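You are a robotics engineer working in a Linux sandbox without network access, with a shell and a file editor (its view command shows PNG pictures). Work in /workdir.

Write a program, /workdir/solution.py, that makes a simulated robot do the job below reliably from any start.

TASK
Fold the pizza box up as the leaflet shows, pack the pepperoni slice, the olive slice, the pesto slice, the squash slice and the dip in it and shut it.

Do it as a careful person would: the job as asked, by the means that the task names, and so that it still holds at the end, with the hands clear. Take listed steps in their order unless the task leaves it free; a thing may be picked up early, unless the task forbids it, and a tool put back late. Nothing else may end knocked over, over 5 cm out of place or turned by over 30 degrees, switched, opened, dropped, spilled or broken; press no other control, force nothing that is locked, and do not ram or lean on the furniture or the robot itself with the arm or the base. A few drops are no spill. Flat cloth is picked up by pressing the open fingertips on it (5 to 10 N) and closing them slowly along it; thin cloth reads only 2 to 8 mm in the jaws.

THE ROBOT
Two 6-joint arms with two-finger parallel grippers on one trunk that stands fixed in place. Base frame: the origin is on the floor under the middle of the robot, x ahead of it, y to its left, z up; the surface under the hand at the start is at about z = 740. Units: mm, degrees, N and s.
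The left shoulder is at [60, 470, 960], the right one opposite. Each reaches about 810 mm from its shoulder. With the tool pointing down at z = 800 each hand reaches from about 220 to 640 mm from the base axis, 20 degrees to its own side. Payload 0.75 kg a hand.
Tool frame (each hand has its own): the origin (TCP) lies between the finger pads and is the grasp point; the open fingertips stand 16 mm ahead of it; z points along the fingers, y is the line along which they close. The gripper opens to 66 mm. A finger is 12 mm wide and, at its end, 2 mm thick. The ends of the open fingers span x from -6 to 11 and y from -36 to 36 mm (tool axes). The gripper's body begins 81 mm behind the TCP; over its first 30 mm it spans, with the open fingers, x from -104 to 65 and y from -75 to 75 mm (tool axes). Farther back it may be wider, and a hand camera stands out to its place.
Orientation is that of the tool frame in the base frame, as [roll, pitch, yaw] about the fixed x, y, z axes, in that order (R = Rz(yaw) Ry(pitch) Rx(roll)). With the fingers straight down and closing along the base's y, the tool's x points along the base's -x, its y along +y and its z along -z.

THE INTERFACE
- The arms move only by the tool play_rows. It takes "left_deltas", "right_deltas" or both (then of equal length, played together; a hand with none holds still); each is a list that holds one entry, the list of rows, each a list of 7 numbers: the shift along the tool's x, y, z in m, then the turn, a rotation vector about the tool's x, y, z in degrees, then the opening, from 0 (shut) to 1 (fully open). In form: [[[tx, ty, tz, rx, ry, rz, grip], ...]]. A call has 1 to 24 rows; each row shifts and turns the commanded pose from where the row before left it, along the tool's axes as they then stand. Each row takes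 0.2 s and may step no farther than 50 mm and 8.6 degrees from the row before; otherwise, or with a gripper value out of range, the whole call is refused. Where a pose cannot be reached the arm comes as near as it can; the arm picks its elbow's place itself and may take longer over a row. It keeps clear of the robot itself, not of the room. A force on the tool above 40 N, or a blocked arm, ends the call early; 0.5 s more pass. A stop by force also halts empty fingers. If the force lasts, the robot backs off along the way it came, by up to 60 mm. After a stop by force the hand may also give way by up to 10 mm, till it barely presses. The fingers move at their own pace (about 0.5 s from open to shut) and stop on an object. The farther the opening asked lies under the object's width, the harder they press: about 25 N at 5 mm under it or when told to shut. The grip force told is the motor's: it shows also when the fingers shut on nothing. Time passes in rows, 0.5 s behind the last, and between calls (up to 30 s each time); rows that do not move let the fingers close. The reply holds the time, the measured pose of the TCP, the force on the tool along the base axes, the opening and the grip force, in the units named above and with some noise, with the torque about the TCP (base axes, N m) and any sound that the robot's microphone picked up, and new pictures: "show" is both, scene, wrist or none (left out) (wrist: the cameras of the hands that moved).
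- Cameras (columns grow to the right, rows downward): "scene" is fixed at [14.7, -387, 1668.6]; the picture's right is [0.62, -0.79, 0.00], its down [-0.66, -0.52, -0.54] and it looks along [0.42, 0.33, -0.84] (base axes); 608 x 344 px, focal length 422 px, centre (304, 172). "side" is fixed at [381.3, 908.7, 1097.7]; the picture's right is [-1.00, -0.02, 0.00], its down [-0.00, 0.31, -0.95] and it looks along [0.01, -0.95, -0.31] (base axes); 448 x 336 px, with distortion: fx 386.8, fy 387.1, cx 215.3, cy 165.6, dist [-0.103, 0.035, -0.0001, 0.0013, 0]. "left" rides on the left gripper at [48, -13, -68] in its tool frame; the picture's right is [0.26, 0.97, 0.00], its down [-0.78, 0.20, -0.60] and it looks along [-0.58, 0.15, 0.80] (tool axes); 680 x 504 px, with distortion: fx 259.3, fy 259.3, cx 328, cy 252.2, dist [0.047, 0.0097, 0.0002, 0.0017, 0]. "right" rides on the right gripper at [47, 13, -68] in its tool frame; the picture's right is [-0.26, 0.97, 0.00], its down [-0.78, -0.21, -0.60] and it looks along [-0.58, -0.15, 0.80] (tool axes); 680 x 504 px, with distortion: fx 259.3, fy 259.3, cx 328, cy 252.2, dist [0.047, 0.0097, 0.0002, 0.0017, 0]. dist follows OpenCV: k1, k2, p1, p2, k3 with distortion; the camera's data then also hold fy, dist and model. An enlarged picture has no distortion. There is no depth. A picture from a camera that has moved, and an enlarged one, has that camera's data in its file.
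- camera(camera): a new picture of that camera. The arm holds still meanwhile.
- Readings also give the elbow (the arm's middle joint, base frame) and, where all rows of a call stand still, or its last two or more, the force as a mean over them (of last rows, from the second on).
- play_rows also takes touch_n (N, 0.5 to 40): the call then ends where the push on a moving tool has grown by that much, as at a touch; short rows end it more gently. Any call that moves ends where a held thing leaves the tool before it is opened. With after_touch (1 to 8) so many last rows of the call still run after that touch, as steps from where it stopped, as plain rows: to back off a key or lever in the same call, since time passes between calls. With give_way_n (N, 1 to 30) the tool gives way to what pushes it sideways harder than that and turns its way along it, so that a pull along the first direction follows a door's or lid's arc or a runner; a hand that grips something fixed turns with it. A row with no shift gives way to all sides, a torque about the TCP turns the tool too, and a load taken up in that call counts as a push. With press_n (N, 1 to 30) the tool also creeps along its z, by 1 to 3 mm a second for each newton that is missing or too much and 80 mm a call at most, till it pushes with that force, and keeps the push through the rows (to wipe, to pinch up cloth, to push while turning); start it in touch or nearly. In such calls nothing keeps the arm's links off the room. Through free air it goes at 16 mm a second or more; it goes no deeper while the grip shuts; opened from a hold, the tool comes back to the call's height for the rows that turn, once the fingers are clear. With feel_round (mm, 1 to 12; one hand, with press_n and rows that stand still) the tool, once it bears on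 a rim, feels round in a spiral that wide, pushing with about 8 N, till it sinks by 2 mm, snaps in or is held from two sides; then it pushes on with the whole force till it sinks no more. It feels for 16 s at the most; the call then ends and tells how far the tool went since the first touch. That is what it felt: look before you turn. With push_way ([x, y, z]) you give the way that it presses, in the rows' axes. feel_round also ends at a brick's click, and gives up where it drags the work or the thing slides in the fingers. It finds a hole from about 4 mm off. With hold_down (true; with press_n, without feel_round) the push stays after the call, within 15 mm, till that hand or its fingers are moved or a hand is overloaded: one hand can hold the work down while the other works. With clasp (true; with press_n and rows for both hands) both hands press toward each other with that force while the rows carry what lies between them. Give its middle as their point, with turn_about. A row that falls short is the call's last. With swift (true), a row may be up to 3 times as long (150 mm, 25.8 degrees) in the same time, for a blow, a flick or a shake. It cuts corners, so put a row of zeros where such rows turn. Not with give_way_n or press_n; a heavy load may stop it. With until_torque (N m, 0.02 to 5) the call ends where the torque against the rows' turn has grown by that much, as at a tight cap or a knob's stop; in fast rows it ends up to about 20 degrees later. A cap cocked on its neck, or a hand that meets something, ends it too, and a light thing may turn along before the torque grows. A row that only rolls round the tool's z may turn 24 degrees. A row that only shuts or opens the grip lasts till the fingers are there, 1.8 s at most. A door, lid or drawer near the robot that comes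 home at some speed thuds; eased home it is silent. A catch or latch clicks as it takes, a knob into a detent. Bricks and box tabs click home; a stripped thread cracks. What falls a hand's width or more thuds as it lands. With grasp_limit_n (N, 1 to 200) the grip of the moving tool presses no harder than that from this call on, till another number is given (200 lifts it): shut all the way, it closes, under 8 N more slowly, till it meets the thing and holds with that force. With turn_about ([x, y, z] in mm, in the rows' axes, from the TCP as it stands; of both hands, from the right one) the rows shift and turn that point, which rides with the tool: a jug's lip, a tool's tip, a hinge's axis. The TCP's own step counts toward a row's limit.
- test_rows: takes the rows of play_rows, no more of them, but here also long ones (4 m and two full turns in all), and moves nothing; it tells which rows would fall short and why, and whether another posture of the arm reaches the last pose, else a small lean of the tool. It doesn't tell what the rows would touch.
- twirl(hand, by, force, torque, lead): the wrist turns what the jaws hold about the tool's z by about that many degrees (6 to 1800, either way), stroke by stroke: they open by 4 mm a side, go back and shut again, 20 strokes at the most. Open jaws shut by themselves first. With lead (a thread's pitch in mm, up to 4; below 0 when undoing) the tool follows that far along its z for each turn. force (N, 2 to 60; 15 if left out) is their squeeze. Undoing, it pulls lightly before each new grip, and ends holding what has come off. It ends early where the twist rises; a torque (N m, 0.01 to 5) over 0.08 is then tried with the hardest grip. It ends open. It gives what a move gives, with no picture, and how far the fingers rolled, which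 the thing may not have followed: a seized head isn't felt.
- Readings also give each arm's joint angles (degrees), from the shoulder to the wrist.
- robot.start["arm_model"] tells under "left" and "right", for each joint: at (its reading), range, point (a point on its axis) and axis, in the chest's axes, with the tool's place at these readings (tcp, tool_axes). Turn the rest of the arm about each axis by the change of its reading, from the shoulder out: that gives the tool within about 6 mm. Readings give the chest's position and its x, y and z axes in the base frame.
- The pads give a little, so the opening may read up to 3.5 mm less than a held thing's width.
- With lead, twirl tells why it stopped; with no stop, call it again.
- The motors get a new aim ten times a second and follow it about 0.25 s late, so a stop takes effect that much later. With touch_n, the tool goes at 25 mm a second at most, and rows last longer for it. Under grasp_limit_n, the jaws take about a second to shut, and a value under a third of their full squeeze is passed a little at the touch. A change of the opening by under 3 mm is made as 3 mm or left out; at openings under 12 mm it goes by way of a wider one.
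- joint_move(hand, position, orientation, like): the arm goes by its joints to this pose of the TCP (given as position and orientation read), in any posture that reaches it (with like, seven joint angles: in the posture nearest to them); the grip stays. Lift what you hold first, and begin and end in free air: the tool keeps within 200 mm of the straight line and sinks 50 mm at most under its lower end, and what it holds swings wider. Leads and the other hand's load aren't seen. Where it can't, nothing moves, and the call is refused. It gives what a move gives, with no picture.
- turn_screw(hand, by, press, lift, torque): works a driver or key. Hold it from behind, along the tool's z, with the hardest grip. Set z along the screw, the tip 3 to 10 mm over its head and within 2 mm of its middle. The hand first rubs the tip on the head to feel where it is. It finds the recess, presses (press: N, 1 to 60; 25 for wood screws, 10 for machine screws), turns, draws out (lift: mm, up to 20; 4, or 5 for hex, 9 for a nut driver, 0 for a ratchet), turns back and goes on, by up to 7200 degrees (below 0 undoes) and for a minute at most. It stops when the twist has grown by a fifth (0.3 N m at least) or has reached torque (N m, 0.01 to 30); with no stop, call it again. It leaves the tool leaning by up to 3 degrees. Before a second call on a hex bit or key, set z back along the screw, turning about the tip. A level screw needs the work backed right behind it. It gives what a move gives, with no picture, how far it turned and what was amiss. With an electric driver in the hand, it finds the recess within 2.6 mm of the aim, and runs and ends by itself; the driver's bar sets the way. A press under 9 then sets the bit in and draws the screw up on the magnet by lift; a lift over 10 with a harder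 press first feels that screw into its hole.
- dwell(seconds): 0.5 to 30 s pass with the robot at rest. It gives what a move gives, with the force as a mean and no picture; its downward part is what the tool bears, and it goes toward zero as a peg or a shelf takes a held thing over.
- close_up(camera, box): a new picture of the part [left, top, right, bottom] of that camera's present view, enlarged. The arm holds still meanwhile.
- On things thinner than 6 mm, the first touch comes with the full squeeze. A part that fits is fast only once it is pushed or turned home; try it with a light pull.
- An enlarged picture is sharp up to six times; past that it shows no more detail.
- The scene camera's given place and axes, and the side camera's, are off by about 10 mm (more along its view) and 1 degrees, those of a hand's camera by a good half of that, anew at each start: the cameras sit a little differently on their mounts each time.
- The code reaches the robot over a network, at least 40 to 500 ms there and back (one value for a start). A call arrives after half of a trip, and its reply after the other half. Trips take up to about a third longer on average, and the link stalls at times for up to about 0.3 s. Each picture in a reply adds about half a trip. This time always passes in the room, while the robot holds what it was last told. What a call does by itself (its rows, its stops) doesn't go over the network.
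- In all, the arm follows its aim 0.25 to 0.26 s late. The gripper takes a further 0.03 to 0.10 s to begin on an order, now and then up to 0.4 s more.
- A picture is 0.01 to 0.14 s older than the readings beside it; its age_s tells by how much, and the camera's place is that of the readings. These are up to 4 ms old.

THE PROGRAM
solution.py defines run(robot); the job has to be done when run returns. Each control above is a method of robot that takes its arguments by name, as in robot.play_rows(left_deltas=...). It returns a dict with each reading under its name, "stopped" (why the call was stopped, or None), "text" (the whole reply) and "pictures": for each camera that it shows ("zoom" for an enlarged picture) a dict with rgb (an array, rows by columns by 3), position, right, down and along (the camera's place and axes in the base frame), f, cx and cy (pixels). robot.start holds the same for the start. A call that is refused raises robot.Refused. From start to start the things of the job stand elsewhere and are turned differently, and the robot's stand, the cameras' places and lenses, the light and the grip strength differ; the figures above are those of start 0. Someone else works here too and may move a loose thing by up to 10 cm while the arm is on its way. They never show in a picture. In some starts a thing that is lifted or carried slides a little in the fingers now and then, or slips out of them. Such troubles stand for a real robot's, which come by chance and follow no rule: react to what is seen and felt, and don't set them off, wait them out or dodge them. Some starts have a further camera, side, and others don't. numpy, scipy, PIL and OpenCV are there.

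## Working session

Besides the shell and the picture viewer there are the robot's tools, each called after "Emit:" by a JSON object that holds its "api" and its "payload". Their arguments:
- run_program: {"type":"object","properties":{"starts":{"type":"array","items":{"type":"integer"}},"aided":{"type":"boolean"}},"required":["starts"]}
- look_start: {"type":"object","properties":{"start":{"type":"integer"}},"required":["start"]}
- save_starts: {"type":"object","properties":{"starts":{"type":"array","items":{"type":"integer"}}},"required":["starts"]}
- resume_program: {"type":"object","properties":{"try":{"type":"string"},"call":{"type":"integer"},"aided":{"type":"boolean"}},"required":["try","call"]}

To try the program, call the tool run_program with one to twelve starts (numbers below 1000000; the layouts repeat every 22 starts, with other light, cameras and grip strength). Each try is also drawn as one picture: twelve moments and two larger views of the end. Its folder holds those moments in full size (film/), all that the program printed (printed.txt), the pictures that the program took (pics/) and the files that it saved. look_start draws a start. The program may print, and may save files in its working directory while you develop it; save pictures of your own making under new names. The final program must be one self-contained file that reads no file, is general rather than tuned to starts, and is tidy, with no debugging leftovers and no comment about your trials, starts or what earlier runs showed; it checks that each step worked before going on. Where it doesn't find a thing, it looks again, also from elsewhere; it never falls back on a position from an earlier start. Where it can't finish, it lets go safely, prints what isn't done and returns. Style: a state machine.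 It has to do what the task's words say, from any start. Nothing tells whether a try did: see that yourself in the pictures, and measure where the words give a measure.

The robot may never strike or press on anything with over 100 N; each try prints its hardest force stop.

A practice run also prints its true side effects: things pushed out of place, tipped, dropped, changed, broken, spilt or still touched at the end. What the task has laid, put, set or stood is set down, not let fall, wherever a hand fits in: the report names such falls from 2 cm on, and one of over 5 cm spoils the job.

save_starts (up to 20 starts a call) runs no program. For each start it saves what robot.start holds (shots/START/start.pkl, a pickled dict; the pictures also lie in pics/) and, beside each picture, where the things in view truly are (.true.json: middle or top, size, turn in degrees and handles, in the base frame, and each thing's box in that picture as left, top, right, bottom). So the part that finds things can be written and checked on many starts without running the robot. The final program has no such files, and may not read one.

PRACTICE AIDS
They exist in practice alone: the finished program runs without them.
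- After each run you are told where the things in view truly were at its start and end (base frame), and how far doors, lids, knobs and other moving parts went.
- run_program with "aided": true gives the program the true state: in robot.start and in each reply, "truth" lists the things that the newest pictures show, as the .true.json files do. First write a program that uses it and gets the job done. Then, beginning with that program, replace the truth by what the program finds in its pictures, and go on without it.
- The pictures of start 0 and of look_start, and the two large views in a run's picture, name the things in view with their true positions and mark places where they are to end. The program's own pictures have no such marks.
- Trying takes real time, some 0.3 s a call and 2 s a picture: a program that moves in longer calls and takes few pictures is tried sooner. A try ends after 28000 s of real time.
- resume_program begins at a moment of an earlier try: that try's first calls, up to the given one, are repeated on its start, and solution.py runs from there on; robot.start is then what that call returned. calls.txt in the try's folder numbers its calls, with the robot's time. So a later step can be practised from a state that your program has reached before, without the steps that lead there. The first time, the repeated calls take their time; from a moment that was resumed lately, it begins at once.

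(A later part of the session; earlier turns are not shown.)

```bash
cd /workdir; cat src/h_job.py
```

```text
# ------------------------------------------------------------------ the job

WALL_STATION = (400, 70)
MIDDLE_V = 3.0
SLOTS = {"pepperoni slice": (-45, 37), "olive slice": (-45, -37), "pesto slice": (35, 37), "squash slice": (35, -37)}
LOOKOUT = Frame(origin=[-45, -30, CARD / 2])
OVERVIEWS = ((300, 330, 190, 0, 0, 0), (400, 300, 190, 0, 0, 0), (320, 430, 190, 0, 0, 0), (310, 190, 190, 0, 0, 0),
             (300, 70, 190, 0, 0, 0))
OVERLOOKS = ((290, 40, 290, 0, 0, 0), (300, 180, 270, -20, 0, 0))
WALL_CASES = {"front wall": (90, 45, 45, 55), "wall top": (90, 0, 45, 45), "inner wall": (90, 12, 12, 55)}
LID_CASES = {"back wall": (88, 88, 88, 35, 28), "lid": (92, 75, 50, 45, 0)}
DOUBLE_WALL = ("front wall", "wall top", "inner wall")
LATCHED = DOUBLE_WALL + ("far side", "near side", "far front ear", "near front ear")
SQUEEZES = (10, 12, 8, 13, 10, 6)

# A flap's crease and width; the left hand's facing, pitches, roll and viewpoint; where the right hand holds the box;
# the least angle at which the flap may rest, how far to fold it and for how long at each go; the box's station.
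Flap = namedtuple("Flap", "point outward width facing pitch roll view hold least depths lingers station")
SIDE_FOLD, WING_FOLD = (79, (141,) * 4, (6, 10, 20, 30)), (86, (176,) * 4, (0, 0, 1, 2))
FLAPS = {
    "far side": Flap((91.3, 60), 0, 50.3, -90, (0, -18), 15, -30, (-12, -55), *SIDE_FOLD, (402, 70)),
    "near side": Flap((-91.3, 68), 180, 50.3, -90, (0, -8), 15, -30, (12, -55), *SIDE_FOLD, (422, 70)),
    "far wing": Flap((87.3, 285), 0, 43.0, -90, (0, -12), 15, -50, (-15, 168), *WING_FOLD, (398, -65)),
    "near wing": Flap((-87.3, 290), 180, 43.0, -90, (0, -4), 15, -50, (-5, 168), *WING_FOLD, (412, -65)),
    "lid flap": Flap((0, 329.5), 90, 43.0, 0, (0, 0), 25, -30, (0, 168), 66, (137, 145, 153, 161), (0,) * 4, (402, -65)),
}


class Job:
    """The steps of the job, with what is known of the box."""

    def __init__(self, robot):
        self.rig = Rig(robot)
        self.left, self.right = self.rig.left, self.rig.right
        self.place, self.angles, self.latched = None, {}, False
        self.board, self.foods, self.set_down = None, {}, set()
        self.slots = {name: Frame(origin=[u, MIDDLE_V + v, CARD / 2]) for name, (u, v) in SLOTS.items()}
        self.slots["dip"] = Frame(rot_z(-90), [0, MIDDLE_V, CARD / 2])

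    # -- seeing

    def without_board(self, picture):
        if self.board:
            picture.block(picture.frame.inverse(self.board(grid(BOARD[0] / 2 + 5, BOARD[1] / 2 + 5, 7.7).reshape(-1, 3) + 5 * UP)))
        return picture

    def see(self, arm, guesses, picture=None, moved=False):
        """Update the box from a picture; `guesses` maps creases to their angles in each case that may hold.

        Returns the box's frame as this hand has to take it.
        """
        picture = picture or self.without_board(self.rig.look(arm))
        places = [self.place]
        if moved:
            places.append(search(picture, box_faces(self.angles), self.place, (130, 130), range(-40, 41, 4))[1])
        loose = [name for name, panel in PANELS.items() if panel.parent in guesses]
        hinges = {**{name: 1.5 for name in self.angles if not (self.latched and name in LATCHED)},
                  **{name: 5.0 for name in loose}, **{name: 12.0 for name in guesses}}
        cases = zip(*np.broadcast_arrays(*map(np.atleast_1d, guesses.values()))) if guesses else [()]
        options = [{**self.angles, **dict(zip(guesses, angles))} for angles in cases]
        fit = best_fit(fit_box(picture, place, angles, (0.3, 1.5), (3, 8), hinges, (24, 14, 8, 4, 3, 3))
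                       for angles in options for place in places)
        SEEN(self, arm, picture, fit)
        if not fit or len(fit.agree) < max(20, 0.3 * len(fit.expected)):
            raise Trouble("the box is not where it was")
        self.place, self.angles = fit.place, fit.angles
        return fit.seen

    def locate(self, guesses):
        """Look for the box all round its last place, from one view after another."""
        for arm, view in product((self.left, self.right), OVERLOOKS):
            self.rig.travel({arm: station(arm, *view)}, view[2])
            picture = self.without_board(self.rig.look(arm))
            self.rig.travel({arm: station(arm, *PARKED)}, view[2])
            with suppress(Trouble):
                return self.see(arm, guesses, picture, moved=True)
        raise Trouble("the box is nowhere to be seen")

    def find_board(self):
        self.park(self.left)
        for view in OVERVIEWS:
            self.rig.travel({self.right: station(self.right, *view)})
            picture = self.rig.look(self.right)
            for face in box_faces(self.angles):
                picture.block(picture.frame.inverse(self.place(face)))
            score, board = search_board(picture)
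            LOG("board", score, board.origin, board.yaw)
            if score > 0.5:
                self.board = board
                return True
        return False

    def standing(self, place):
        """The place, put at the height of what is under it: the box's floor, the board or the table."""
        in_box = np.abs(self.place.inverse(place.origin)[:2]).max() < 90
        on_board = np.all(np.abs(self.board.inverse(place.origin)[:2]) < np.array(BOARD[:2]) / 2)
        return Frame(place.axes, [*place.origin[:2], TABLE_Z + (CARD if in_box else BOARD[2] * on_board)])

    def spot(self, name, picture, near, span):
        """Look for a food in a picture; returns whether it is there."""
        misfit, place = find_food(picture, FOODS[name], near, span)
        if self.standing(place).origin[2] != near.origin[2]:
            misfit, place = find_food(picture, FOODS[name], self.standing(place), 20)
        FOUND(name, misfit, place, picture)
        if misfit < MISFIT:
            self.foods[name] = place
        return misfit < MISFIT

    def hover_over(self, name):
        """Bring the right hand over a food, wherever it now is."""
        rig, arm = self.rig, self.right
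        for view in (None,) + OVERVIEWS:
            if view:
                rig.travel({arm: station(arm, *view)})
                if not self.spot(name, rig.look(arm), Frame(origin=[420, -220, TABLE_Z + BOARD[2]]), 320):
                    continue
            for _ in range(3):
                if name not in self.foods:
                    break
                last = self.foods.pop(name)
                rig.travel({arm: at_food(last, 85)}, 90)
                if self.spot(name, rig.look(arm), last, 130) and norm(self.foods[name].origin - last.origin) < 20:
                    return
        raise Trouble(f"the {name} is nowhere to be seen")

    def get_close_to(self, name):
        """Lower the open fingers to just above a food and make sure that it still lies between them."""
        rig, arm, last = self.rig, self.right, self.foods[name]
        rig.move({arm: [at_food(last, 30)]}, rest=1)
        rig.settle(arm)
        picture = rig.look(arm)
        misfit, place = find_food(picture, FOODS[name], last, 20)
        FOUND(name, misfit, place, picture); NOTE("close", arm)
        if misfit > HALF_HIDDEN or norm(place.origin - last.origin) > 6 or abs(wrap(place.yaw - last.yaw, 180)) > 8:
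            raise Trouble(f"the {name} has been moved")
        return place

    # -- holding and moving the box

    def press_pose(self, arm, box, spot, height=0.0, load=(0, 0, 0)):
        facing, tilt = away(arm), 20.0 if arm is self.left else 30.0 if box([*spot, 0])[1] > -60 else 15.0
        return way(box([*spot, CARD / 2 + 5 * sin(tilt) + height]), box.axes @ hand_axes(facing, -facing, tilt), load=load)

    def hold(self, arm, spot, force=HOLD_N):
        """Press the box onto the table, unless this hand does so already."""
        if not arm.goal.load.any():
            self.rig.travel({arm: self.press_pose(arm, self.place, spot, 60)})
            self.rig.move({arm: [self.press_pose(arm, self.place, spot, 6), self.press_pose(arm, self.place, spot),
                                 self.press_pose(arm, self.place, spot, load=-force * UP)]}, step=15)

    def let_go(self, arm):
        self.rig.move({arm: [raised(arm.goal, 0), raised(arm.goal, TABLE_Z + 70)]})

    def back_off(self, arm):
        self.let_go(arm)
        self.rig.move({arm: [way(arm.goal.tip + [0, -90 * arm.side, 30], arm.goal.axes)]}, step=40)

    def park(self, *arms):
        self.rig.travel({arm: station(arm, *PARKED) for arm in arms})

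    def bring_to(self, point, slack=1.0):
        """Slide the box to where the hands can work on it, and square to the robot."""
        goal = Frame(origin=[*point, FLOOR_Z])

        def there(slack):
            return norm((goal.origin - self.place.origin) / [7, 15, 99]) < slack and abs(self.place.yaw) < 3.5 * slack

        for slides in range(5 * (not there(slack))):
            if slides:
                front = -170 if self.angles.get("inner wall", 0) < 3 else -45
                self.place = slide(self.rig, self.place, goal, front)
            self.rig.travel({self.left: self.press_pose(self.left, self.place, (0, 60), 110),
                             self.right: station(self.right, *PARKED)})
            self.see(self.left, {}, moved=True)
            if there(max(slack, 0.5 * slides)):
                break
        if not there(max(slack, 2)):
            raise Trouble("the box does not slide to its place")

    def recover(self, creases):
        """Clear both hands away and, once the box is known, find it and these creases of it again."""
        self.rig.withdraw()
        self.park(self.left, self.right)
        if self.board:
            self.locate(creases)

    # -- steps

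    def survey(self):
        rig = self.rig
        survey = Survey([self.left, self.right], search_blank(rig.picture("scene")))
        rig.jump(self.right, station(self.right, *PARKED))
        rig.jump(self.left, station(self.left, *SURVEY[0]))
        for arm in (self.left, self.right):
            for view in SURVEY:
                rig.travel({arm: station(arm, *view)})
                survey.add(arm, arm.joints, rig.look(arm))
            self.park(arm)
        good = survey.finish()
        self.place = survey.place
        LOG(list(good.values()), self.left.offsets, self.right.offsets)
        rig.travel({self.left: station(self.left, *SURVEY[0])})
        self.see(self.left, {})
        return min(good.values()) >= 4 and norm(self.place.origin - survey.place.origin) < 8

    def fold_flap(self, name):
        rig, arm, flap = self.rig, self.left, FLAPS[name]

        def stance(box, pitch):
            return Stance(box, flap.point, flap.outward, flap.facing, pitch)

        def hover(pitch):
            rig.travel({arm: stance(self.place, pitch).at(0, flap.view, 85)}, 85)

        def look(pitch, *angles):
            hover(pitch)
            return stance(self.see(arm, {name: angles}), pitch)

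        self.bring_to(flap.station)
        for squeeze in SQUEEZES + (None,):
            self.bring_to(flap.station, 2)
            near = look(flap.pitch[0], self.angles.get(name, 0) + 3)
            if self.angles[name] > 7:
                break
            if squeeze is None:
                return False
            pinch_up(rig, arm, near, flap.width, 36, squeeze)
        hover(flap.pitch[1])
        self.hold(self.right, flap.hold)
        near = look(flap.pitch[1], self.angles[name])
        for depth, linger in zip(flap.depths, flap.lingers):
            if self.angles[name] < flap.least:
                reached = push_over(rig, arm, near, flap.width, flap.roll, self.angles[name], depth, linger)
                near = look(flap.pitch[1], KEPT_SHARE * (reached - SPRING), self.angles[name])
        self.back_off(self.right)
        return self.angles[name] > flap.least - 2

    def fold_ear(self, name):
        rig, side, end = self.rig, 1 if "far" in name else -1, 1 if "back" in name else -1
        arm, other = (self.left, self.right) if end > 0 else (self.right, self.left)

        def stance(box, height):
            u = 91.3 + height * cos(self.angles[PANELS[name].parent])
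            return Stance(box, (side * u, end * 92.8), 90 - 90 * side, away(arm), 15 + 10 * (side > 0))

        def look(*angles):
            rig.travel({arm: stance(self.place, 0).at(0, -25, 95)}, 80)
            self.hold(other, (0, -end * 45))
            return self.see(arm, {name: angles, PANELS[name].parent: self.angles[PANELS[name].parent]})

        self.bring_to(WALL_STATION, 2)
        if arm.goal.load.any():
            self.back_off(arm)
        seen = look(self.angles.get(name, 0))
        if self.angles[name] < 35:
            start_ear(rig, arm, stance(seen, 8), end * side, self.angles[name])
            seen = look(55, self.angles[name])
        least, lingers = (87, (4, 4)) if end > 0 else (80, (1, 4))
        for linger in lingers:
            if 35 <= self.angles[name] < least:
                wrap_ear(rig, arm, stance(seen, 22), end * side, self.angles[name], linger)
                seen = look(least + 2, self.angles[name])
        return self.angles[name] >= least - 2

    def front_stance(self, guesses):
        arm = self.right
        self.rig.travel({arm: Stance(self.place, (0, -95.7), -90, 0).at(0, 70, 125)}, 80)
        return Stance(self.see(arm, guesses), (0, -95.7), -90, 0)

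    def raise_front_wall(self):
        rig, arm = self.rig, self.right
        self.bring_to(WALL_STATION, 2)
        self.hold(self.left, (0, 45))
        near = self.front_stance({})
        if self.angles.get("front wall", 0) > 30:
            return True
        for squeeze in SQUEEZES + (None,):
            if panel_frames(self.angles)["inner wall"]([0, -201, 0])[2] > 7:
                break
            if squeeze is None:
                return False
            pinch_up(rig, arm, Stance(near.frame, (53.4, 0), 0, 90, -18), 51.9, 40, squeeze)
            near = self.front_stance({"inner wall": 7, "wall top": 2})
        raise_front(rig, arm, near)
        self.front_stance({"front wall": (45, 0), "inner wall": 8, "wall top": 3})
        return self.angles["front wall"] > 30

    def tuck_inner_wall(self):
        if self.angles["front wall"] < 80:
            self.bring_to(WALL_STATION, 2.5)
            self.double_front_wall()
        if self.angles["front wall"] < 80:
            return False
        self.angles.update(dict.fromkeys(LATCHED, 90))
        self.latched = True
        return True

    def double_front_wall(self):
        rig, left, right = self.rig, self.left, self.right
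        self.hold(left, (0, 45))
        square_wall(rig, right, Stance(self.place, (91.3, -50), 0, -90, 25))
        rig.travel({right: Stance(self.place, (0, -95.7), -90, 0).at(0, 70, 125)}, 80)
        self.let_go(left)
        rig.travel({left: Stance(self.place, (-91.3, 40), 180, 90, 15).at(0, -25, 95)}, 80)
        side = Stance(self.see(left, {}), (-91.3, 40), 180, 90, 15)
        brace_wall(rig, left, side, 22)
        front = Stance(self.front_stance({"near side": 91}).frame, (0, 12), 0, 90)
        roll_inner_wall(rig, right, front, [self.angles[name] for name in DOUBLE_WALL])
        unbrace_wall(rig, left, side)
        self.angles.update({"front wall": 90, "wall top": 72, "inner wall": 108, "far side": 89, "near side": 91})
        self.press_tabs_home(front)
        rig.move({right: [double_wall(front, 30), raised(double_wall(front, 30), TABLE_Z + 80)]})
        self.park(right)
        self.locate(WALL_CASES)

    def press_tabs_home(self, front):
        """Press on the squeezed wall's top and ease the squeeze, till the tabs click into their slots."""
        rig, left, right = self.rig, self.left, self.right

        def top(box, v, z, force=0.0):
            return way(box([-68, v, z]), box.axes @ hand_axes(-90, -5, 30), 4, load=-force * UP, jaw=3)

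        clear = self.place([-40, 90, 100])
        rig.move({left: [way(clear, left.goal.axes), way(clear, top(self.place, 0, 0).axes)]}, swing=8, by_joints=True)
        rig.move({left: [top(self.place, -10, 100)]}, rest=1)
        rig.check(left)
        box = self.see(left, {})
        for v in (-91, -93, -88):
            rig.move({left: [top(box, v, 85), top(box, v, 63)]}, rest=1)
            rig.settle(left)
            heard = rig.move({left: [top(box, v, 54.5), top(box, v, 54.5, 27)]}, step=4, rest=2)["text"]
            NOTE("press", left)
            for jaw, roll in ((0, -7), (10, -7), (10, 0)):
                heard += rig.move({right: [double_wall(front, jaw, roll)]}, swing=3, rest=3)["text"]
                NOTE("eased", right, front)
            rig.move({left: [top(box, v, 54.5), top(box, v, 70)]}, step=10)
            if "click" in heard:
                break
            rig.move({right: [double_wall(front, 0)]}, rest=6, grasp_limit_n=25)
        rig.move({left: [top(box, -10, 100)]})

    def lid_view(self, guesses):
        self.rig.travel({self.left: way(self.place([-90, 250, 230]), self.place.axes @ hand_axes(0, -90, 15), 3)}, 0)
        return Stance(self.see(self.left, guesses), (0, 95.7), 90, 0)

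    def lid_height(self):
        return panel_frames(self.angles)["lid"]([0, 329.5, 0])[2]

    def raise_back_wall(self):
        rig, left = self.rig, self.left
        if self.lid_height() > 75:
            return True
        if self.lid_height() < 8:
            self.bring_to(FLAPS["lid flap"].station, 2)
        rig.travel({left: Stance(self.place, (0, 95.7), 90, 0).at(0, 200, 95 + self.lid_height())}, 85)
        self.hold(self.right, (0, -30), 12)
        stance = Stance(self.see(left, {"lid flap": self.angles["lid flap"]}), (0, 95.7), 90, 0)
        if self.lid_height() < 8:
            lift_lid(rig, left, stance, self.angles["lid flap"])
            self.lid_view({"back wall": (12, 0)})
        if self.lid_height() >= 8:
            stand_lid_up(rig, left, stance, self.angles["back wall"])
            let_lid_down(rig, left, stance)
            self.lid_view({"back wall": (28, 38, self.angles["back wall"])})
        self.let_go(self.right)
        return self.lid_height() > 75

    def pack(self, name):
        rig, arm, size = self.rig, self.right, FOODS[name].size
        slot = self.slots[name]

        def in_slot():
            off = (self.place @ slot).inverse @ self.foods[name]
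            return norm(off.origin[:2]) < 9 and (size == TUB or abs(wrap(off.yaw, 180)) < 12)

        self.park(self.left)
        self.hover_over(name)
        if name in self.set_down and in_slot():
            return True
        self.set_down.discard(name)
        start = self.get_close_to(name)
        rig.move({arm: [at_food(start, 18), at_food(start, GRIP_HEIGHT)]}, step=12, rest=1)
        rig.move({arm: [at_food(start, GRIP_HEIGHT, 0)]}, rest=9, grasp_limit_n=3)
        NOTE("gripped", arm)
        if not holds_food(arm):
            let_food_go(rig, arm, start)
            return False
        try:
            set_food_down(rig, arm, self.carry(name, start))
        except Trouble:
            rig.wait(2)
            if holds_food(arm):
                rig.move({arm: [raised(way(arm.tip(), arm.goal.axes, 0), TABLE_Z + 76)]})
                set_food_down(rig, arm, start)
            else:
                self.foods[name] = self.standing(Frame(origin=arm.tip()))
            raise
        self.set_down.add(name)
        self.foods[name] = self.place @ slot
        self.hover_over(name)
        return in_slot()

    def carry(self, name, start):
        """Lift a held food over the box and look at both; returns where to set it down."""
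        rig, arm, food = self.rig, self.right, FOODS[name]
        path = [at_food(start, 20, 0), at_food(start, TABLE_Z + 76 - start.origin[2], 0), at_food(self.place @ LOOKOUT, 74, 0)]
        rig.move({arm: path}, step=20, rest=1)
        NOTE("carried", arm)
        if not holds_food(arm):
            raise Trouble(f"the {name} slipped out")
        picture, held = rig.look(arm), arm.tcp @ tcp_of(at_food(Frame(), GRIP_HEIGHT)).inverse
        misfit, found = find_food(picture, food, held, 14)
        slid = held.inverse(found.origin)[0] * (misfit < HALF_HIDDEN)
        FOUND(name, misfit, held.inverse @ found, picture)
        picture.block(picture.frame.inverse(held(block_corners(food.size) * 1.15 + [slid, 0, 0])))
        return self.see(arm, {}, self.without_board(picture)) @ self.slots[name] @ Frame(origin=[-slid, 0, 0])

    def make_room(self):
        """Open the shut fingers between each pair of slices, which parts them and leaves room for the dip."""
        rig, arm = self.rig, self.right
        rig.travel({arm: at_food(self.place @ LOOKOUT, 100)}, 90)
        box = self.see(arm, {}) @ Frame(origin=[0, MIDDLE_V, CARD / 2])

        def inner_edge(name):
            """The v of a slice's corner next to the dip."""
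            return (box.inverse @ self.foods[name])(-np.sign([*SLOTS[name], 0]) * SLICE / 2)[1]

        for side in (-1, 1):
            pair = [name for name, (u, _) in SLOTS.items() if u * side > 0]
            for attempt in range(4):
                rig.move({arm: [at_food(box @ Frame(origin=[42 * side - 5, 0, 0]), 120, 0)]}, rest=8, grasp_limit_n=4)
                picture = rig.look(arm)
                if not all(self.spot(name, picture, self.foods[name], 45) for name in pair):
                    return False
                LOG("edges", [inner_edge(name) for name in pair])
                if inner_edge(pair[0]) - inner_edge(pair[1]) > 57:
                    break
                if attempt == 3:
                    return False
                u, v, _ = np.mean([box.inverse(self.foods[name].origin) for name in pair], 0)
                gap, goal = (box @ Frame(origin=[u + 5 - side * (3 + 4 * attempt), across, 0]) for across in (v, 0))
                rig.move({arm: [at_food(gap, 90, 0), at_food(gap, 28, 0)]}, rest=1)
                rig.settle(arm)
                jaws = [12, 20, 28, 36] + [45 + 2 * attempt] * 3
                rig.move({arm: [at_food(gap, 4.5, 0)] + [at_food(goal, 4.5, jaw) for jaw in jaws]}, step=6)
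                NOTE("parted", arm)
                rig.move({arm: [at_food(goal, height, 30) for height in (4.5, 4.5, 60)]})
        edges = np.array([inner_edge(name) for name in SLOTS])
        self.slots["dip"].origin[1] = MIDDLE_V + (edges[edges > 0].min() + edges[edges < 0].max()) / 2
        return True

    def shut_lid(self):
        rig, left = self.rig, self.left
        self.park(self.right)
        stance = self.lid_view({"back wall": self.angles["back wall"]})
        if self.lid_height() > 80:
            self.swing_lid_in(stance)
        else:
            rig.travel({left: on_lid(stance, 75, 0)}, 130)
        rig.move({left: [on_lid(stance, 87, 1.5)]}, step=6, rest=2)
        NOTE("low", left, stance)
        home = left.tip()[2] - left.goal.tip[2] < 11
        if home:
            rig.move({left: [on_lid(stance, 91, 1.5), on_lid(stance, 91, 8)]}, step=6, rest=15)
            NOTE("home", left, stance); LOG(tbox())
            home = left.tip()[2] - left.goal.tip[2] < 4
        rig.move({left: [raised(left.goal, 0), on_lid(stance, 84, 0), raised(on_lid(stance, 84, 0), TABLE_Z + 180)]}, step=12)
        rig.wait(5)
        self.park(self.right)
        self.locate(LID_CASES)
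        LOG("lid height", self.lid_height())
        return home and self.lid_height() < 80

    def swing_lid_in(self, stance):
        """Push the lid over from behind, while the right hand pins the box by its front wall and guides the flap in."""
        rig, left, right = self.rig, self.left, self.right
        rig.travel({right: on_front_wall(self.place, 38, 50)})
        box = self.see(right, {})
        rig.move({right: [on_front_wall(box, 38, 8)]}, rest=1)
        rig.settle(right)
        rig.move({right: [on_front_wall(box, 38), on_front_wall(box, 38, force=12)]}, step=4)
        NOTE("anchor", right); LOG(tbox())
        stand_lid_up(rig, left, stance, min(self.angles["back wall"], 30))
        rig.move({left: [on_lid(stance, lid) for lid in (14, 21, 28, 35, 42, 49, 56, 62, 66)]})
        NOTE("lid", left, stance); LOG(tbox())
        v = -89.0
        for lid, lean in ((66, 30), (66, 22), (67, 13), (71, 13), (75, 13), (79, 13), (83, 13)):
            rig.move({left: [on_lid(stance, lid, 1.5)], right: [on_front_wall(box, lean, force=12, v=v)]}, step=6, swing=4)
            behind = box.inverse(right.tcp([-2.5, 0, 16]))[1]
            v = np.clip(v - 91 - behind, -91, -82)
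            NOTE("tuck l %.1f %.1f" % (behind, v), left, stance)
        rig.move({right: [on_front_wall(box, 18), on_front_wall(box, 25, 12), on_front_wall(box, 38, 25, v=-110),
                          on_front_wall(box, 38, 60, v=-130)]})


# -------------------------------------------------------- the state machine

State = namedtuple("State", "step arguments creases")
ATTEMPTS = 5


def folding(step, *names):
    return {f"fold the {name}": State(step, (name,), {name: (0, 15, 45, 85)}) for name in names}


def packing(*names):
    return {f"pack the {name}": State(Job.pack, (name,), {}) for name in names}


# In their order.  `creases` are those that a state may leave at any of several angles if it is cut short.
STATES = {
    "survey the blank": State(Job.survey, (), {}),
    "find the board": State(Job.find_board, (), {}),
    **folding(Job.fold_flap, "near side", "far side"),
    **folding(Job.fold_ear, "far back ear", "near back ear", "far front ear", "near front ear"),
    "raise the front wall": State(Job.raise_front_wall, (), {"front wall": (0, 0, 20, 45), "inner wall": (0, 12, 12, 12)}),
    "tuck the inner wall in": State(Job.tuck_inner_wall, (), WALL_CASES),
    **folding(Job.fold_flap, "near wing", "far wing", "lid flap"),
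    "raise the back wall": State(Job.raise_back_wall, (), {"back wall": (0, 15, 30)}),
    "find the board again": State(Job.find_board, (), {}),
    **packing(*SLOTS),
    "make room for the dip": State(Job.make_room, (), {}),
    **packing("dip"),
    "shut the lid": State(Job.shut_lid, (), LID_CASES),
}


def attempt(job, name, again):
    """Run one state, after a recovery if it has failed before; returns whether its check was passed."""
    state = STATES[name]
    try:
        if again:
            job.recover(state.creases)
        return state.step(job, *state.arguments)
    except (Trouble, job.rig.robot.Refused, np.linalg.LinAlgError) as trouble:
        print(f"{name}: {str(trouble)[:80]}")
        TRACE(trouble)
        return False


def run(robot):
    job, to_do, failures = Job(robot), list(STATES), 0
    while to_do and failures < ATTEMPTS:
        if attempt(job, to_do[0], failures > 0):
            to_do, failures = to_do[1:], 0
        else:
            failures += 1
    if to_do:
        with suppress(Trouble, robot.Refused):
            job.rig.withdraw()
            job.park(job.left, job.right)
        print("Not done:", "; ".join(to_do))
    else:
        print("The box is folded, packed and shut.")
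```

```bash
cd /workdir; cat src/g_food.py; cat dev/build.py; cat dev/x_dev.py
```

```text
# ---------------------------------------------------------------- the food

BOARD, SLICE, TUB = (300.0, 176.0, 10.0), (70.0, 52.0, 18.0), (51.0, 51.0, 21.0)
CRUST, WOOD = (140, 80, 48), (135, 110, 85)
Food = namedtuple("Food", "size ground topping radii spots")
FOODS = {
    "pepperoni slice": Food(SLICE, (185, 130, 75), (120, 48, 45), (-1, 9.2), ((-13, 10), (16, 11), (-12, -12), (16, -10))),
    "olive slice": Food(SLICE, (165, 137, 90), (50, 44, 40), (2.2, 5.6),
                        ((-21, 14), (-6, 13), (9, 13), (20, 13), (-19, -1), (-5, 1), (9, -1), (23, 1),
                         (-21, -15), (-7, -16), (9, -14), (21, -14))),
    "pesto slice": Food(SLICE, (105, 117, 53), (188, 171, 140), (-1, 5.3), ((-13, 11), (14, 11), (-12, -10), (16, -9))),
    "squash slice": Food(SLICE, (182, 136, 68), (168, 87, 37), (-1, 6),
                         ((-20, 11), (0, 12), (21, 12), (-20, -12), (1, -12), (21, -11))),
    "dip": Food(TUB, WOOD, (208, 195, 175), (-1, 25.5), ((0, 0),)),
}
GRIP_HEIGHT = 4.5
MISFIT, HALF_HIDDEN = 0.58, 0.8  # the greatest misfit of a food in full view, and of one between the fingers
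CAST = np.array([0.42, 0.6, 1.8])  # an overall shift of the tones by this much rules a match out


def tones(colours):
    """Red against green, green against blue, and brightness."""
    red, green, blue = np.moveaxis(np.log(np.asarray(colours, np.float32) + 8), -1, 0)
    return np.stack([1.5 * (red - green), 1.5 * (green - blue), (red + green + blue) / 3], -1)


def top_view(food, cell):
    """How a food looks from above, long side along x."""
    half = np.array(food.size[:2]) / 2 + (5 if food.size == TUB else -1)
    points = grid(*half, cell)[..., :2]
    colours = np.full(points.shape[:2] + (3,), food.ground, np.float32)
    for spot in food.spots:
        distance = np.linalg.norm(points - spot, axis=-1)
        colours[(distance > food.radii[0]) & (distance < food.radii[1])] = food.topping
    if food.size == SLICE:
        colours[np.any(np.abs(points) > (31.7, 23.3), -1)] = CRUST
    return tones(cv2.GaussianBlur(colours, (0, 0), 2.0 / cell, borderType=cv2.BORDER_REPLICATE))


def match_food(picture, food, place, span, yaws, cell):
    """The best match for a food within `span` of a place under it: its misfit (0 is perfect) and its place."""
    look = top_view(food, cell)
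    tone, (height, width) = look.mean((0, 1)), look.shape[:2]
    ramps = [ramp / np.sqrt(np.mean(ramp**2)) for ramp in np.float32(grid(width // 2, height // 2, 1)).transpose(2, 0, 1)[:2]]
    look -= tone
    look[..., 2] -= sum(ramp * np.mean(ramp * look[..., 2]) for ramp in ramps)
    contrast = np.sqrt((look**2).sum(-1).mean())
    points = grid(span + width * cell / 2, span + height * cell / 2, cell) + UP * food.size[2]
    middles = np.s_[height // 2:-(height // 2), width // 2:-(width // 2)]
    best = (np.inf, place)

    def local_mean(image):
        return cv2.blur(image.astype(np.float32), (width, height))[middles]

    for yaw in yaws:
        frame = corrected(place, [0, 0, yaw, 0, 0, 0])
        ahead = picture.frame.inverse(frame(points))
        pixels = picture.project(ahead)
        shown = picture.shows(pixels) & (ahead[..., 2] > 30)
        image = (tones(cv2.GaussianBlur(picture.colours(pixels), (0, 0), 1.6 / cell)) - tone) * shown[..., None]
        cast = local_mean(image)
        shade = sum((cv2.matchTemplate(image[..., 2].copy(), ramp, cv2.TM_CCORR) / ramp.size)**2 for ramp in ramps)
        spread = np.sqrt(np.maximum(local_mean((image**2).sum(-1)) - (cast**2).sum(-1) - shade, 1e-4))
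        likeness = cv2.matchTemplate(image, look, cv2.TM_CCORR) / (width * height * spread * contrast)
        misfit = 1 - likeness + ((cast / CAST)**2).sum(-1) + 0.3 * np.log(spread / contrast)**2 + 1 - local_mean(shown)
        at = np.unravel_index(np.argmin(misfit), misfit.shape)
        if misfit[at] < best[0]:
            best = float(misfit[at]), Frame(frame.axes, frame(points[middles][at] * [1, 1, 0]))
    return best


def find_food(picture, food, place, span):
    """Search coarsely in all turns, then finely; returns the misfit and the place."""
    turns = ([0], [0]) if food.size == TUB else (range(-180, 180, 8), np.arange(-7.5, 8, 1.5))
    place = match_food(picture, food, place, span, turns[0], 2.0)[1]
    misfit, place = match_food(picture, food, place, 6, turns[1], 0.7)
    return misfit, Frame(rot_z(wrap(place.yaw, 180)), place.origin)


def search_board(picture):
    top = [block_corners(BOARD)[[1, 3, 7, 5]]]
    place = search(picture, top, Frame(origin=[430, -340, TABLE_Z]), (170, 130), range(-45, 46, 5))[1]
    return search(picture, top, place, (10, 10), range(-4, 5), 2.5)


def at_food(place, height, jaw=OPEN):
    """The waypoint at which the fingertips lie either side of a food, so far above what it stands on."""
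    return way(place([-np.tan(np.radians(10)) * (height - 8), 0, height]), place.axes @ hand_axes(0, 0, 10), jaw)


def holds_food(arm):
    return 36 < arm.gap < 58


def set_food_down(rig, arm, place):
    rig.move({arm: [at_food(place, TABLE_Z + 72 - place.origin[2], 0), at_food(place, 30, 0)]}, step=15, swing=8, rest=1)
    rig.settle(arm)
    rig.move({arm: [at_food(place, GRIP_HEIGHT - 1.5, 0)]}, step=6, rest=2)
    NOTE("set", arm)
    let_food_go(rig, arm, place)


def let_food_go(rig, arm, place):
    rig.move({arm: [at_food(place, height, 61) for height in [GRIP_HEIGHT - 1.5] * 4 + [25, 85]]}, step=15)


# usage: build.py [run[:start]/call] [from=state] [until=state] [tries=n] [extra=file]
import sys,glob,os,base64
o=dict(a.split('=') for a in sys.argv[1:] if '=' in a); ck=''
for a in sys.argv[1:]:
    if '=' not in a:
        r,c=a.split('/'); r,*st=r.split(':'); f=glob.glob(f'/workdir/runs/{int(r):03d}_*'+(f'start{st[0]}' if st else '')+f'/ck{int(c):03d}.pkl')[0]; ck=base64.b64encode(open(f,'rb').read()).decode(); print(f)
s=''.join(open(f'/workdir/src/{n}').read() for n in sorted(os.listdir('/workdir/src')) if n.endswith('.py') and n[0]<'z')
s+=open('/workdir/dev/x_dev.py').read()+f"\nCKPT={ck!r}; FROM={o.get('from')!r}; UNTIL={o.get('until')!r}; TRIES={o.get('tries',2)}\n"
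if 'extra' in o: s+=open('/workdir/dev/'+o['extra']).read()
compile(s,'s','exec'); open('/workdir/solution.py','w').write(s)
import pickle, io, base64, zlib, time, traceback
np.set_printoptions(precision=1,suppress=True,linewidth=200)
TRUTH={}; DEV={'n':0,'t':0,'k':0}
LOGF=open('log.txt','w')
def LOG(*a): print('[%d]'%DEV['n'],*a,file=LOGF,flush=True)
def short(n): return n.replace('pizza box ','').replace('left','near').replace('right','far').replace('lid wing','wing')
def abbr(n): return {'far wing':'fg','near wing':'ng'}.get(n) or abbr0(n)
def abbr0(n): return ''.join(w[0] for w in n.split()) if ' ' in n else n
def tang(fresh=True): return ' '.join('%s=%.4g'%(abbr(n),t['now']) for n,t in TRUTH.items() if abs(t.get('now',0))>.6 and (not fresh or t['_n']==DEV['tn']))
def tbox():
    t=TRUTH.get('pizza box'); return (t['centre'][:2],t['yaw'],t['tilt']) if t else None
class Spy:
    def __init__(s,r): s.r=r; s.start=r.start; s.Refused=r.Refused; s.note(r.start)
    def note(s,r):
        if r.get('truth'): DEV['tn']=DEV['n']
        for t in r.get('truth',[]): TRUTH[short(t['name'])]=dict(t,_n=DEV['n'])
        DEV.update({h:np.array(r[h+'_ft_force']).round() for h in('left','right') if h+'_ft_force' in r})
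        DEV['t']=r.get('time_s',DEV['t']); DEV.setdefault('tn',0)
    def __getattr__(s,k):
        def f(**kw):
            r=getattr(s.r,k)(**kw); DEV['n']+=1; s.note(r)
            x=[l for l in r['text'].split('\n') if l and not l.startswith(('stops so far','time_s','left_','right_','chest','left joints','right joints'))]
            if k=='play_rows' and x: LOG('  TEXT',x,[(r[h+'_position'],r[h+'_ft_force'],r[h+'_gripper_width']) for h in('left','right') if h+'_deltas' in kw])
            return r
        return f
def NOTE(tag,arm,st=None):
    if st is None: LOG(' ',tag,arm.tip(),'miss',arm.tip()-arm.goal.tip,'gap',arm.gap,arm.squeeze,'F',DEV[arm.name],'|',tang()); return
    LOG(' ',tag,'o',st.tip(arm,1),'i',st.tip(arm,-1),'miss',st.frame.axes.T@(arm.tip()-arm.goal.tip),'gap',arm.gap,arm.squeeze,'F',DEV[arm.name],'|',tang())
def SEEN(job,arm,p,fit):
    DEV['k']+=1
    img=np.ascontiguousarray(p.rgb.clip(0,255).astype(np.uint8))
    pickle.dump((p.frame.axes,p.frame.origin,arm.mount.axes,arm.mount.origin,arm.gap,job.place.axes,job.place.origin,job.angles,{k:dict(v) for k,v in TRUTH.items()}),open('v%03d.pkl'%DEV['n'],'wb'))
    if fit:
        pts=p.frame.inverse(fit.seen(rim_points(fit.angles)))
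        for (x,y),z in zip(p.project(pts),pts[:,2]):
            if z>15 and abs(x)<2000 and abs(y)<2000: cv2.circle(img,(int(round(x)),int(round(y))),1,(0,255,0),-1)
        LOG(' see',arm.name[0],len(fit.agree),len(fit.expected),fit.place.origin[:2],'%.1f'%fit.place.yaw,' '.join('%s=%.0f'%(abbr(n),a) for n,a in fit.angles.items()),'| T',tbox(),tang())
    cv2.imwrite('v%03d.jpg'%DEV['n'],img[...,::-1])
def dump_pic(p): return dict(p.__dict__,rgb=p.rgb.round().astype(np.uint8),frame=(p.frame.axes,p.frame.origin))
def FOUND(name,misfit,place,p):
    t=TRUTH.get(name,{}); LOG(' food',name,'%.2f'%misfit,place.origin,'%.0f'%place.yaw,'| T',t.get('centre'),t.get('yaw'),t.get('tilt'))
    pickle.dump((name,dump_pic(p),(place.axes,place.origin),t),open('f%03d%s.pkl'%(DEV['n'],name[:3]),'wb'))
class P(pickle.Pickler):
    def persistent_id(s,o):
        if isinstance(o,Spy): return 'robot'
        if isinstance(o,type) and globals().get(o.__name__) is o and o.__module__==Frame.__module__: return o.__name__
def TRACE(e): LOG('  TROUBLE',[(f.name,f.lineno) for f in traceback.extract_tb(e.__traceback__)][1:-1],repr(e)[:110])
def full(k): return [n for n in STATES if n.endswith(k) or n.endswith(k+' in')][0] if k else None
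def run(robot):
    spy=Spy(robot); names=list(STATES); tries=0
    if CKPT and robot.start['time_s']>1:
        class U(pickle.Unpickler):
            def persistent_load(s,k): return spy if k=='robot' else globals()[k]
        job,state,DEV['n'],T,*more=U(io.BytesIO(base64.b64decode(CKPT))).load(); TRUTH.update(T); i=names.index(full(FROM or state)); tries=more[0] if more else 0
        for a in (job.left,job.right): a.__dict__.setdefault('given_mount',a.mount)
        job.rig.__dict__.setdefault('gains',dict(left=1,right=1,scene=1))
        job.__dict__.setdefault('set_down',set())
        globals().get('PATCH',lambda j:0)(job)
    else: job=Job(spy); i=0
    while i<len(names):
        n=names[i]; P(open('ck%03d.pkl'%DEV['n'],'wb')).dump((job,n,DEV['n'],TRUTH,tries)); LOG('STATE',n,'t=%.0f'%DEV['t'])
        try: ok=attempt(job,n,tries>0)
        except Exception as e: LOG([(f.name,f.lineno) for f in traceback.extract_tb(e.__traceback__)],repr(e)[:200]); print('EXC',n,repr(e)[:200]); break
        LOG('END',n,ok,tang(False) if any(k in n for k in('inner wall','back wall','shut')) else '',tbox())
        if ok:
            i+=1; tries=0
            if n==full(UNTIL): break
        else:
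            tries+=1
            if tries>=TRIES: print('FAILED',n); break
    P(open('ck%03d.pkl'%DEV['n'],'wb')).dump((job,names[min(i,len(names)-1)],DEV['n'],TRUTH,tries))
    print('calls',DEV['n'],tang(False))
```

```bash
cd /workdir; grep -h -E "edges|parted" runs/06[0-5]_start*/log.txt | head -80; ls runs | tail -12
```

```text
[457] edges [np.float64(11.043812996469693), np.float64(-9.539926848581459)]
[461]   parted [371.4 -75.3 750.1] miss [2.4 2.  3.4] gap 44.2 0.0 F [-4. -4.  4.] | ns=89.8 nbe=89.2 nfe=89.6 bw=26.1 fw=89.4 wt=90.9 iw=88.2 fbe=86.1 fs=89.3
[464] edges [np.float64(30.85397902550916), np.float64(-27.775559421412506)]
[466] edges [np.float64(9.590403350677086), np.float64(-10.503608380431778)]
[471]   parted [438.5 -73.6 748.6] miss [1.2 1.9 1.8] gap 44.2 0.1 F [-3. -3.  5.] | ns=89.8 nbe=89.2 bw=25.9 fw=89.4 wt=90.9 iw=88.2 fbe=86 fs=89.3 ffe=89.6
[474] edges [np.float64(31.277272172063867), np.float64(-28.575313116429168)]
[462] edges [np.float64(14.512468087347134), np.float64(-10.353781108999144)]
[467]   parted [369.9 -78.1 749.2] miss [1.1 0.5 2.4] gap 43.7 0.1 F [3. 4. 0.] | nfe=89.6 ns=89.3 fw=89.5 wt=91.3 iw=87.9 nbe=83.9 bw=27.3 fs=89.3 fbe=89.3
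[470] edges [np.float64(29.81928077763804), np.float64(-27.709376543393052)]
[472] edges [np.float64(10.610171795373411), np.float64(-8.791636957592711)]
[477]   parted [443.3 -75.5 750.7] miss [2.2 1.3 3.9] gap 44.1 0.0 F [2. 3. 1.] | ns=89.3 fw=89.5 wt=91.3 iw=87.9 nbe=83.9 ffe=89.6 bw=27.1 fs=89.3 fbe=89.3
[480] edges [np.float64(30.817095694311554), np.float64(-29.034565389756857)]
[507] edges [np.float64(11.803319410309498), np.float64(-10.755726057728292)]
[521] edges [np.float64(13.67583907870727), np.float64(-11.922167842499714)]
[526]   parted [371.1 -75.7 751.2] miss [2.4 3.9 4.7] gap 44.3 0.0 F [-3. -4.  2.] | ns=89.2 nbe=87 bw=25.8 nfe=89.6 fw=89.4 fs=89.2 wt=90.6 fbe=87.4 iw=88.6
[529] edges [np.float64(32.570744663178886), np.float64(-25.943363534295067)]
[531] edges [np.float64(12.522947036121124), np.float64(-9.068009515835158)]
[535]   parted [440.7 -75.5 750.5] miss [0.1 2.9 4. ] gap 44.3 0.2 F [2. 2. 1.] | ns=89.2 nbe=87 bw=25.5 fw=89.4 fs=89.2 wt=90.6 fbe=87.3 iw=88.6 ffe=89.6
[538] edges [np.float64(31.9135182876844), np.float64(-25.881053792999484)]
[453] edges [np.float64(12.312380752579934), np.float64(-8.640394031641161)]
[458]   parted [368.2 -77.7 749.4] miss [2.4 0.5 3. ] gap 44.3 0.0 F [3. 5. 1.] | ns=89.6 nfe=89.6 nbe=85.5 fw=89.4 bw=26.6 wt=90.8 iw=88.4 fs=89.4 fbe=86.3
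[461] edges [np.float64(29.93839107312257), np.float64(-27.298275888073576)]
[463] edges [np.float64(12.249918776946249), np.float64(-10.234265233819563)]
[468]   parted [439.6 -73.7 749.3] miss [0.4 1.1 2.8] gap 43.7 0.0 F [-3. -3.  3.] | ns=89.6 nbe=85.5 fw=89.4 bw=26.4 wt=90.8 iw=88.4 fs=89.4 ffe=89.6 fbe=86.2
[471] edges [np.float64(33.30891094516669), np.float64(-28.56476936674197)]
[452] edges [np.float64(13.834944164549949), np.float64(-7.3077344201849215)]
[457]   parted [365.7 -78.  748.7] miss [-0.2  2.   1.8] gap 44.1 0.1 F [ 3.  6. -4.] | ns=89.3 nbe=85.6 nfe=89.6 bw=27.1 fw=89.4 wt=91 iw=88.2 fbe=87.9 fs=89.3
[460] edges [np.float64(33.481816650028065), np.float64(-26.458032337724855)]
[462] edges [np.float64(13.778176532132004), np.float64(-7.047337804665499)]
[467]   parted [438.4 -78.1 748.1] miss [ 0.1 -0.7  1.4] gap 44.5 0.1 F [ 3.  4. -2.] | ns=89.3 nbe=85.6 bw=26.9 fw=89.4 wt=91 iw=88.2 fbe=87.8 fs=89.3 ffe=89.6
[470] edges [np.float64(30.58849204649668), np.float64(-30.687170785341134)]
[447] edges [np.float64(10.169342502942392), np.float64(-10.831547681317293)]
[452]   parted [364.6 -79.2 750.4] miss [0.6 2.9 3.8] gap 44.5 0.1 F [-2. -5.  2.] | ns=90.2 fw=89.5 nfe=89.6 wt=91.3 iw=87.9 fs=89.4 bw=26.4 nbe=88.3 fbe=86.2
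[455] edges [np.float64(30.563196278849833), np.float64(-28.368135538170275)]
[457] edges [np.float64(11.377394934940469), np.float64(-10.020715350099909)]
[462]   parted [436.9 -75.3 749.8] miss [1.1 2.4 3.3] gap 43.8 0.1 F [-0.  0.  3.] | ns=90.2 fw=89.5 wt=91.3 iw=87.9 fs=89.4 bw=26.3 ffe=89.6 nbe=88.3 fbe=86
[465] edges [np.float64(31.55380524029531), np.float64(-33.56535109601563)]
[463] edges [np.float64(13.255794967967642), np.float64(-6.461210798085499)]
[467]   parted [368.1 -73.7 749. ] miss [0.5 0.2 1.2] gap 45.3 0.1 F [ 8.  9. -3.] | nfe=89.6 fw=89.5 wt=91.2 iw=88 ns=89.4 fs=89.4 nbe=84.8 bw=26.1 fbe=89.4
[470] edges [np.float64(30.34802985274075), np.float64(-30.522796305087784)]
[472] edges [np.float64(12.836530696888776), np.float64(-7.310812766007462)]
[477]   parted [441.7 -70.5 749.3] miss [-0.6  1.4  1.4] gap 44.9 0.0 F [10. 12. -3.] | fw=89.5 wt=91.2 iw=88 ns=89.4 ffe=89.6 fs=89.4 nbe=84.8 bw=26 fbe=89.4
[480] edges [np.float64(31.91440117922666), np.float64(-28.354704054081644)]
[466] edges [np.float64(12.31906140864034), np.float64(-10.146773833872626)]
[468]   parted [367.5 -76.8 751.6] miss [3.1 4.1 4. ] gap 44.4 0.2 F [3. 6. 3.] | nfe=89.6 ns=89.2 fw=89.4 wt=90.9 iw=88.3 nbe=85.3 fs=89.2 bw=25.2 fbe=88.9
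[471] edges [np.float64(34.775199246887595), np.float64(-24.740302116412238)]
[473] edges [np.float64(13.577362807918966), np.float64(-8.477215523057872)]
[478]   parted [438.  -73.6 753.2] miss [0.5 2.5 5.6] gap 44.8 0.1 F [6. 9. 1.] | ns=89.2 fw=89.4 wt=90.9 iw=88.3 ffe=89.6 nbe=85.3 fs=89.2 bw=25 fbe=88.9
[481] edges [np.float64(30.256297896614544), np.float64(-25.989569871113627)]
[486]   parted [435.  -75.8 746.8] miss [-0.4  0.4 -0.8] gap 46.4 0.0 F [ 8. 12. -1.] | ns=89.2 fw=89.4 wt=90.9 iw=88.3 ffe=89.6 nbe=85.3 fs=89.2 bw=25 fbe=88.9
[489] edges [np.float64(32.825195444650774), np.float64(-31.5485809806154)]
[481] edges [np.float64(9.39759254905811), np.float64(-10.260489177334996)]
[486]   parted [368.7 -77.  749.6] miss [2.1 0.8 1.9] gap 45.5 0.0 F [-3. -4.  3.] | nfe=89.6 ns=91.1 fw=89.5 wt=91.1 iw=88.1 nbe=89.3 bw=25.3 fbe=89 fs=89.4
[489] edges [np.float64(33.593985428917044), np.float64(-28.322446773244298)]
[491] edges [np.float64(10.231728214167003), np.float64(-10.15364252568462)]
[493]   parted [442.1 -74.2 749.7] miss [ 2.8 -0.1  2. ] gap 44.8 0.0 F [-4. -5.  2.] | ns=91.1 fw=89.5 wt=91.1 iw=88.1 nbe=89.3 bw=25.1 ffe=89.6 fbe=89 fs=89.4
[496] edges [np.float64(33.90030824000063), np.float64(-30.328659710043567)]
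[481] edges [np.float64(12.822244861374084), np.float64(-12.971265231328164)]
[486]   parted [371.2 -74.  750.3] miss [3.7 3.3 2.5] gap 44.8 0.0 F [1. 1. 3.] | ns=89.3 nfe=89.6 fw=89.5 wt=91.8 nbe=83.8 iw=87.4 bw=26.5 fs=89.4 fbe=89.4
[489] edges [np.float64(32.25868873997052), np.float64(-27.03689607053541)]
[491] edges [np.float64(10.19888945470477), np.float64(-9.625670816534466)]
[496]   parted [445.3 -77.4 751.2] miss [2.2 1.4 3.3] gap 45.5 0.0 F [ -9. -11.   3.] | ns=89.3 fw=89.5 wt=91.8 nbe=83.8 iw=87.4 bw=26.4 fs=89.4 fbe=89.4 ffe=89.6
[499] edges [np.float64(30.388404113184286), np.float64(-29.102571440569186)]
[548] edges [np.float64(12.826827283346752), np.float64(-7.283893795885593)]
[553]   parted [369.  -81.5 750.6] miss [-0.9  2.3  3.4] gap 44.6 0.1 F [ 3.  6. -2.] | ns=89.1 nfe=89.6 fw=89.4 nbe=84.5 wt=88 iw=91.2 bw=23.9 fs=89.1 fbe=88.5
[556] edges [np.float64(30.628567661426832), np.float64(-24.6443404024134)]
[561]   parted [374.5 -82.6 749.7] miss [-0.7  1.   2.5] gap 47.3 0.1 F [ 1.  0. -3.] | ns=89.1 nfe=89.6 fw=89.4 nbe=84.5 wt=88 iw=91.2 bw=23.9 fs=89.1 fbe=88.5
[564] edges [np.float64(31.31526461490351), np.float64(-27.02000897919566)]
[566] edges [np.float64(12.264967811047068), np.float64(-5.681043382350335)]
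[571]   parted [443.4 -80.6 747.6] miss [0.6 1.4 0. ] gap 45.0 0.0 F [ 2.  3. -2.] | ns=89.1 fw=89.4 nbe=84.5 wt=88 iw=91.2 bw=23.7 fs=89.1 fbe=88.5 ffe=89.6
[574] edges [np.float64(35.06030906270888), np.float64(-30.27614196219294)]
[446] edges [np.float64(10.943925682493362), np.float64(-9.51294625978753)]
[451]   parted [367.  -78.9 751.9] miss [2.1 3.1 4.1] gap 44.3 0.1 F [2. 3. 3.] | ns=89.3 nbe=85.6 nfe=89.6 bw=26.5 fw=89.4 wt=91.2 iw=87.9 fbe=89.5 fs=89.3
[454] edges [np.float64(32.44633881794512), np.float64(-24.17598235323559)]
[458]   parted [368.8 -83.3 745.4] miss [ 0.2 -1.5 -2.4] gap 46.8 0.1 F [ 1.  1. -5.] | ns=89.3 nbe=85.6 nfe=89.6 bw=26.5 fw=89.4 wt=91.2 iw=87.9 fs=89.3 ffe=89.6
[461] edges [np.float64(32.51934451501483), np.float64(-34.244485639088325)]
[463] edges [np.float64(12.66009416529555), np.float64(-8.198305174942803)]
[468]   parted [440.1 -78.1 749.5] miss [0.5 0.4 1.6] gap 45.0 0.1 F [2. 3. 0.] | ns=89.3 nfe=89.6 bw=26.3 fw=89.4 wt=91.2 iw=87.9 fbe=89.5 fs=89.3 ffe=89.6
[471] edges [np.float64(32.60021682301414), np.float64(-31.263513858436674)]
[466] edges [np.float64(11.294275427532948), np.float64(-10.4008717620255)]
061_start34
061_start35
061_start37
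063_start25
064_start25
065_start33
065_start34
065_start38
065_start39
065_start40
065_start42
065_start43
```

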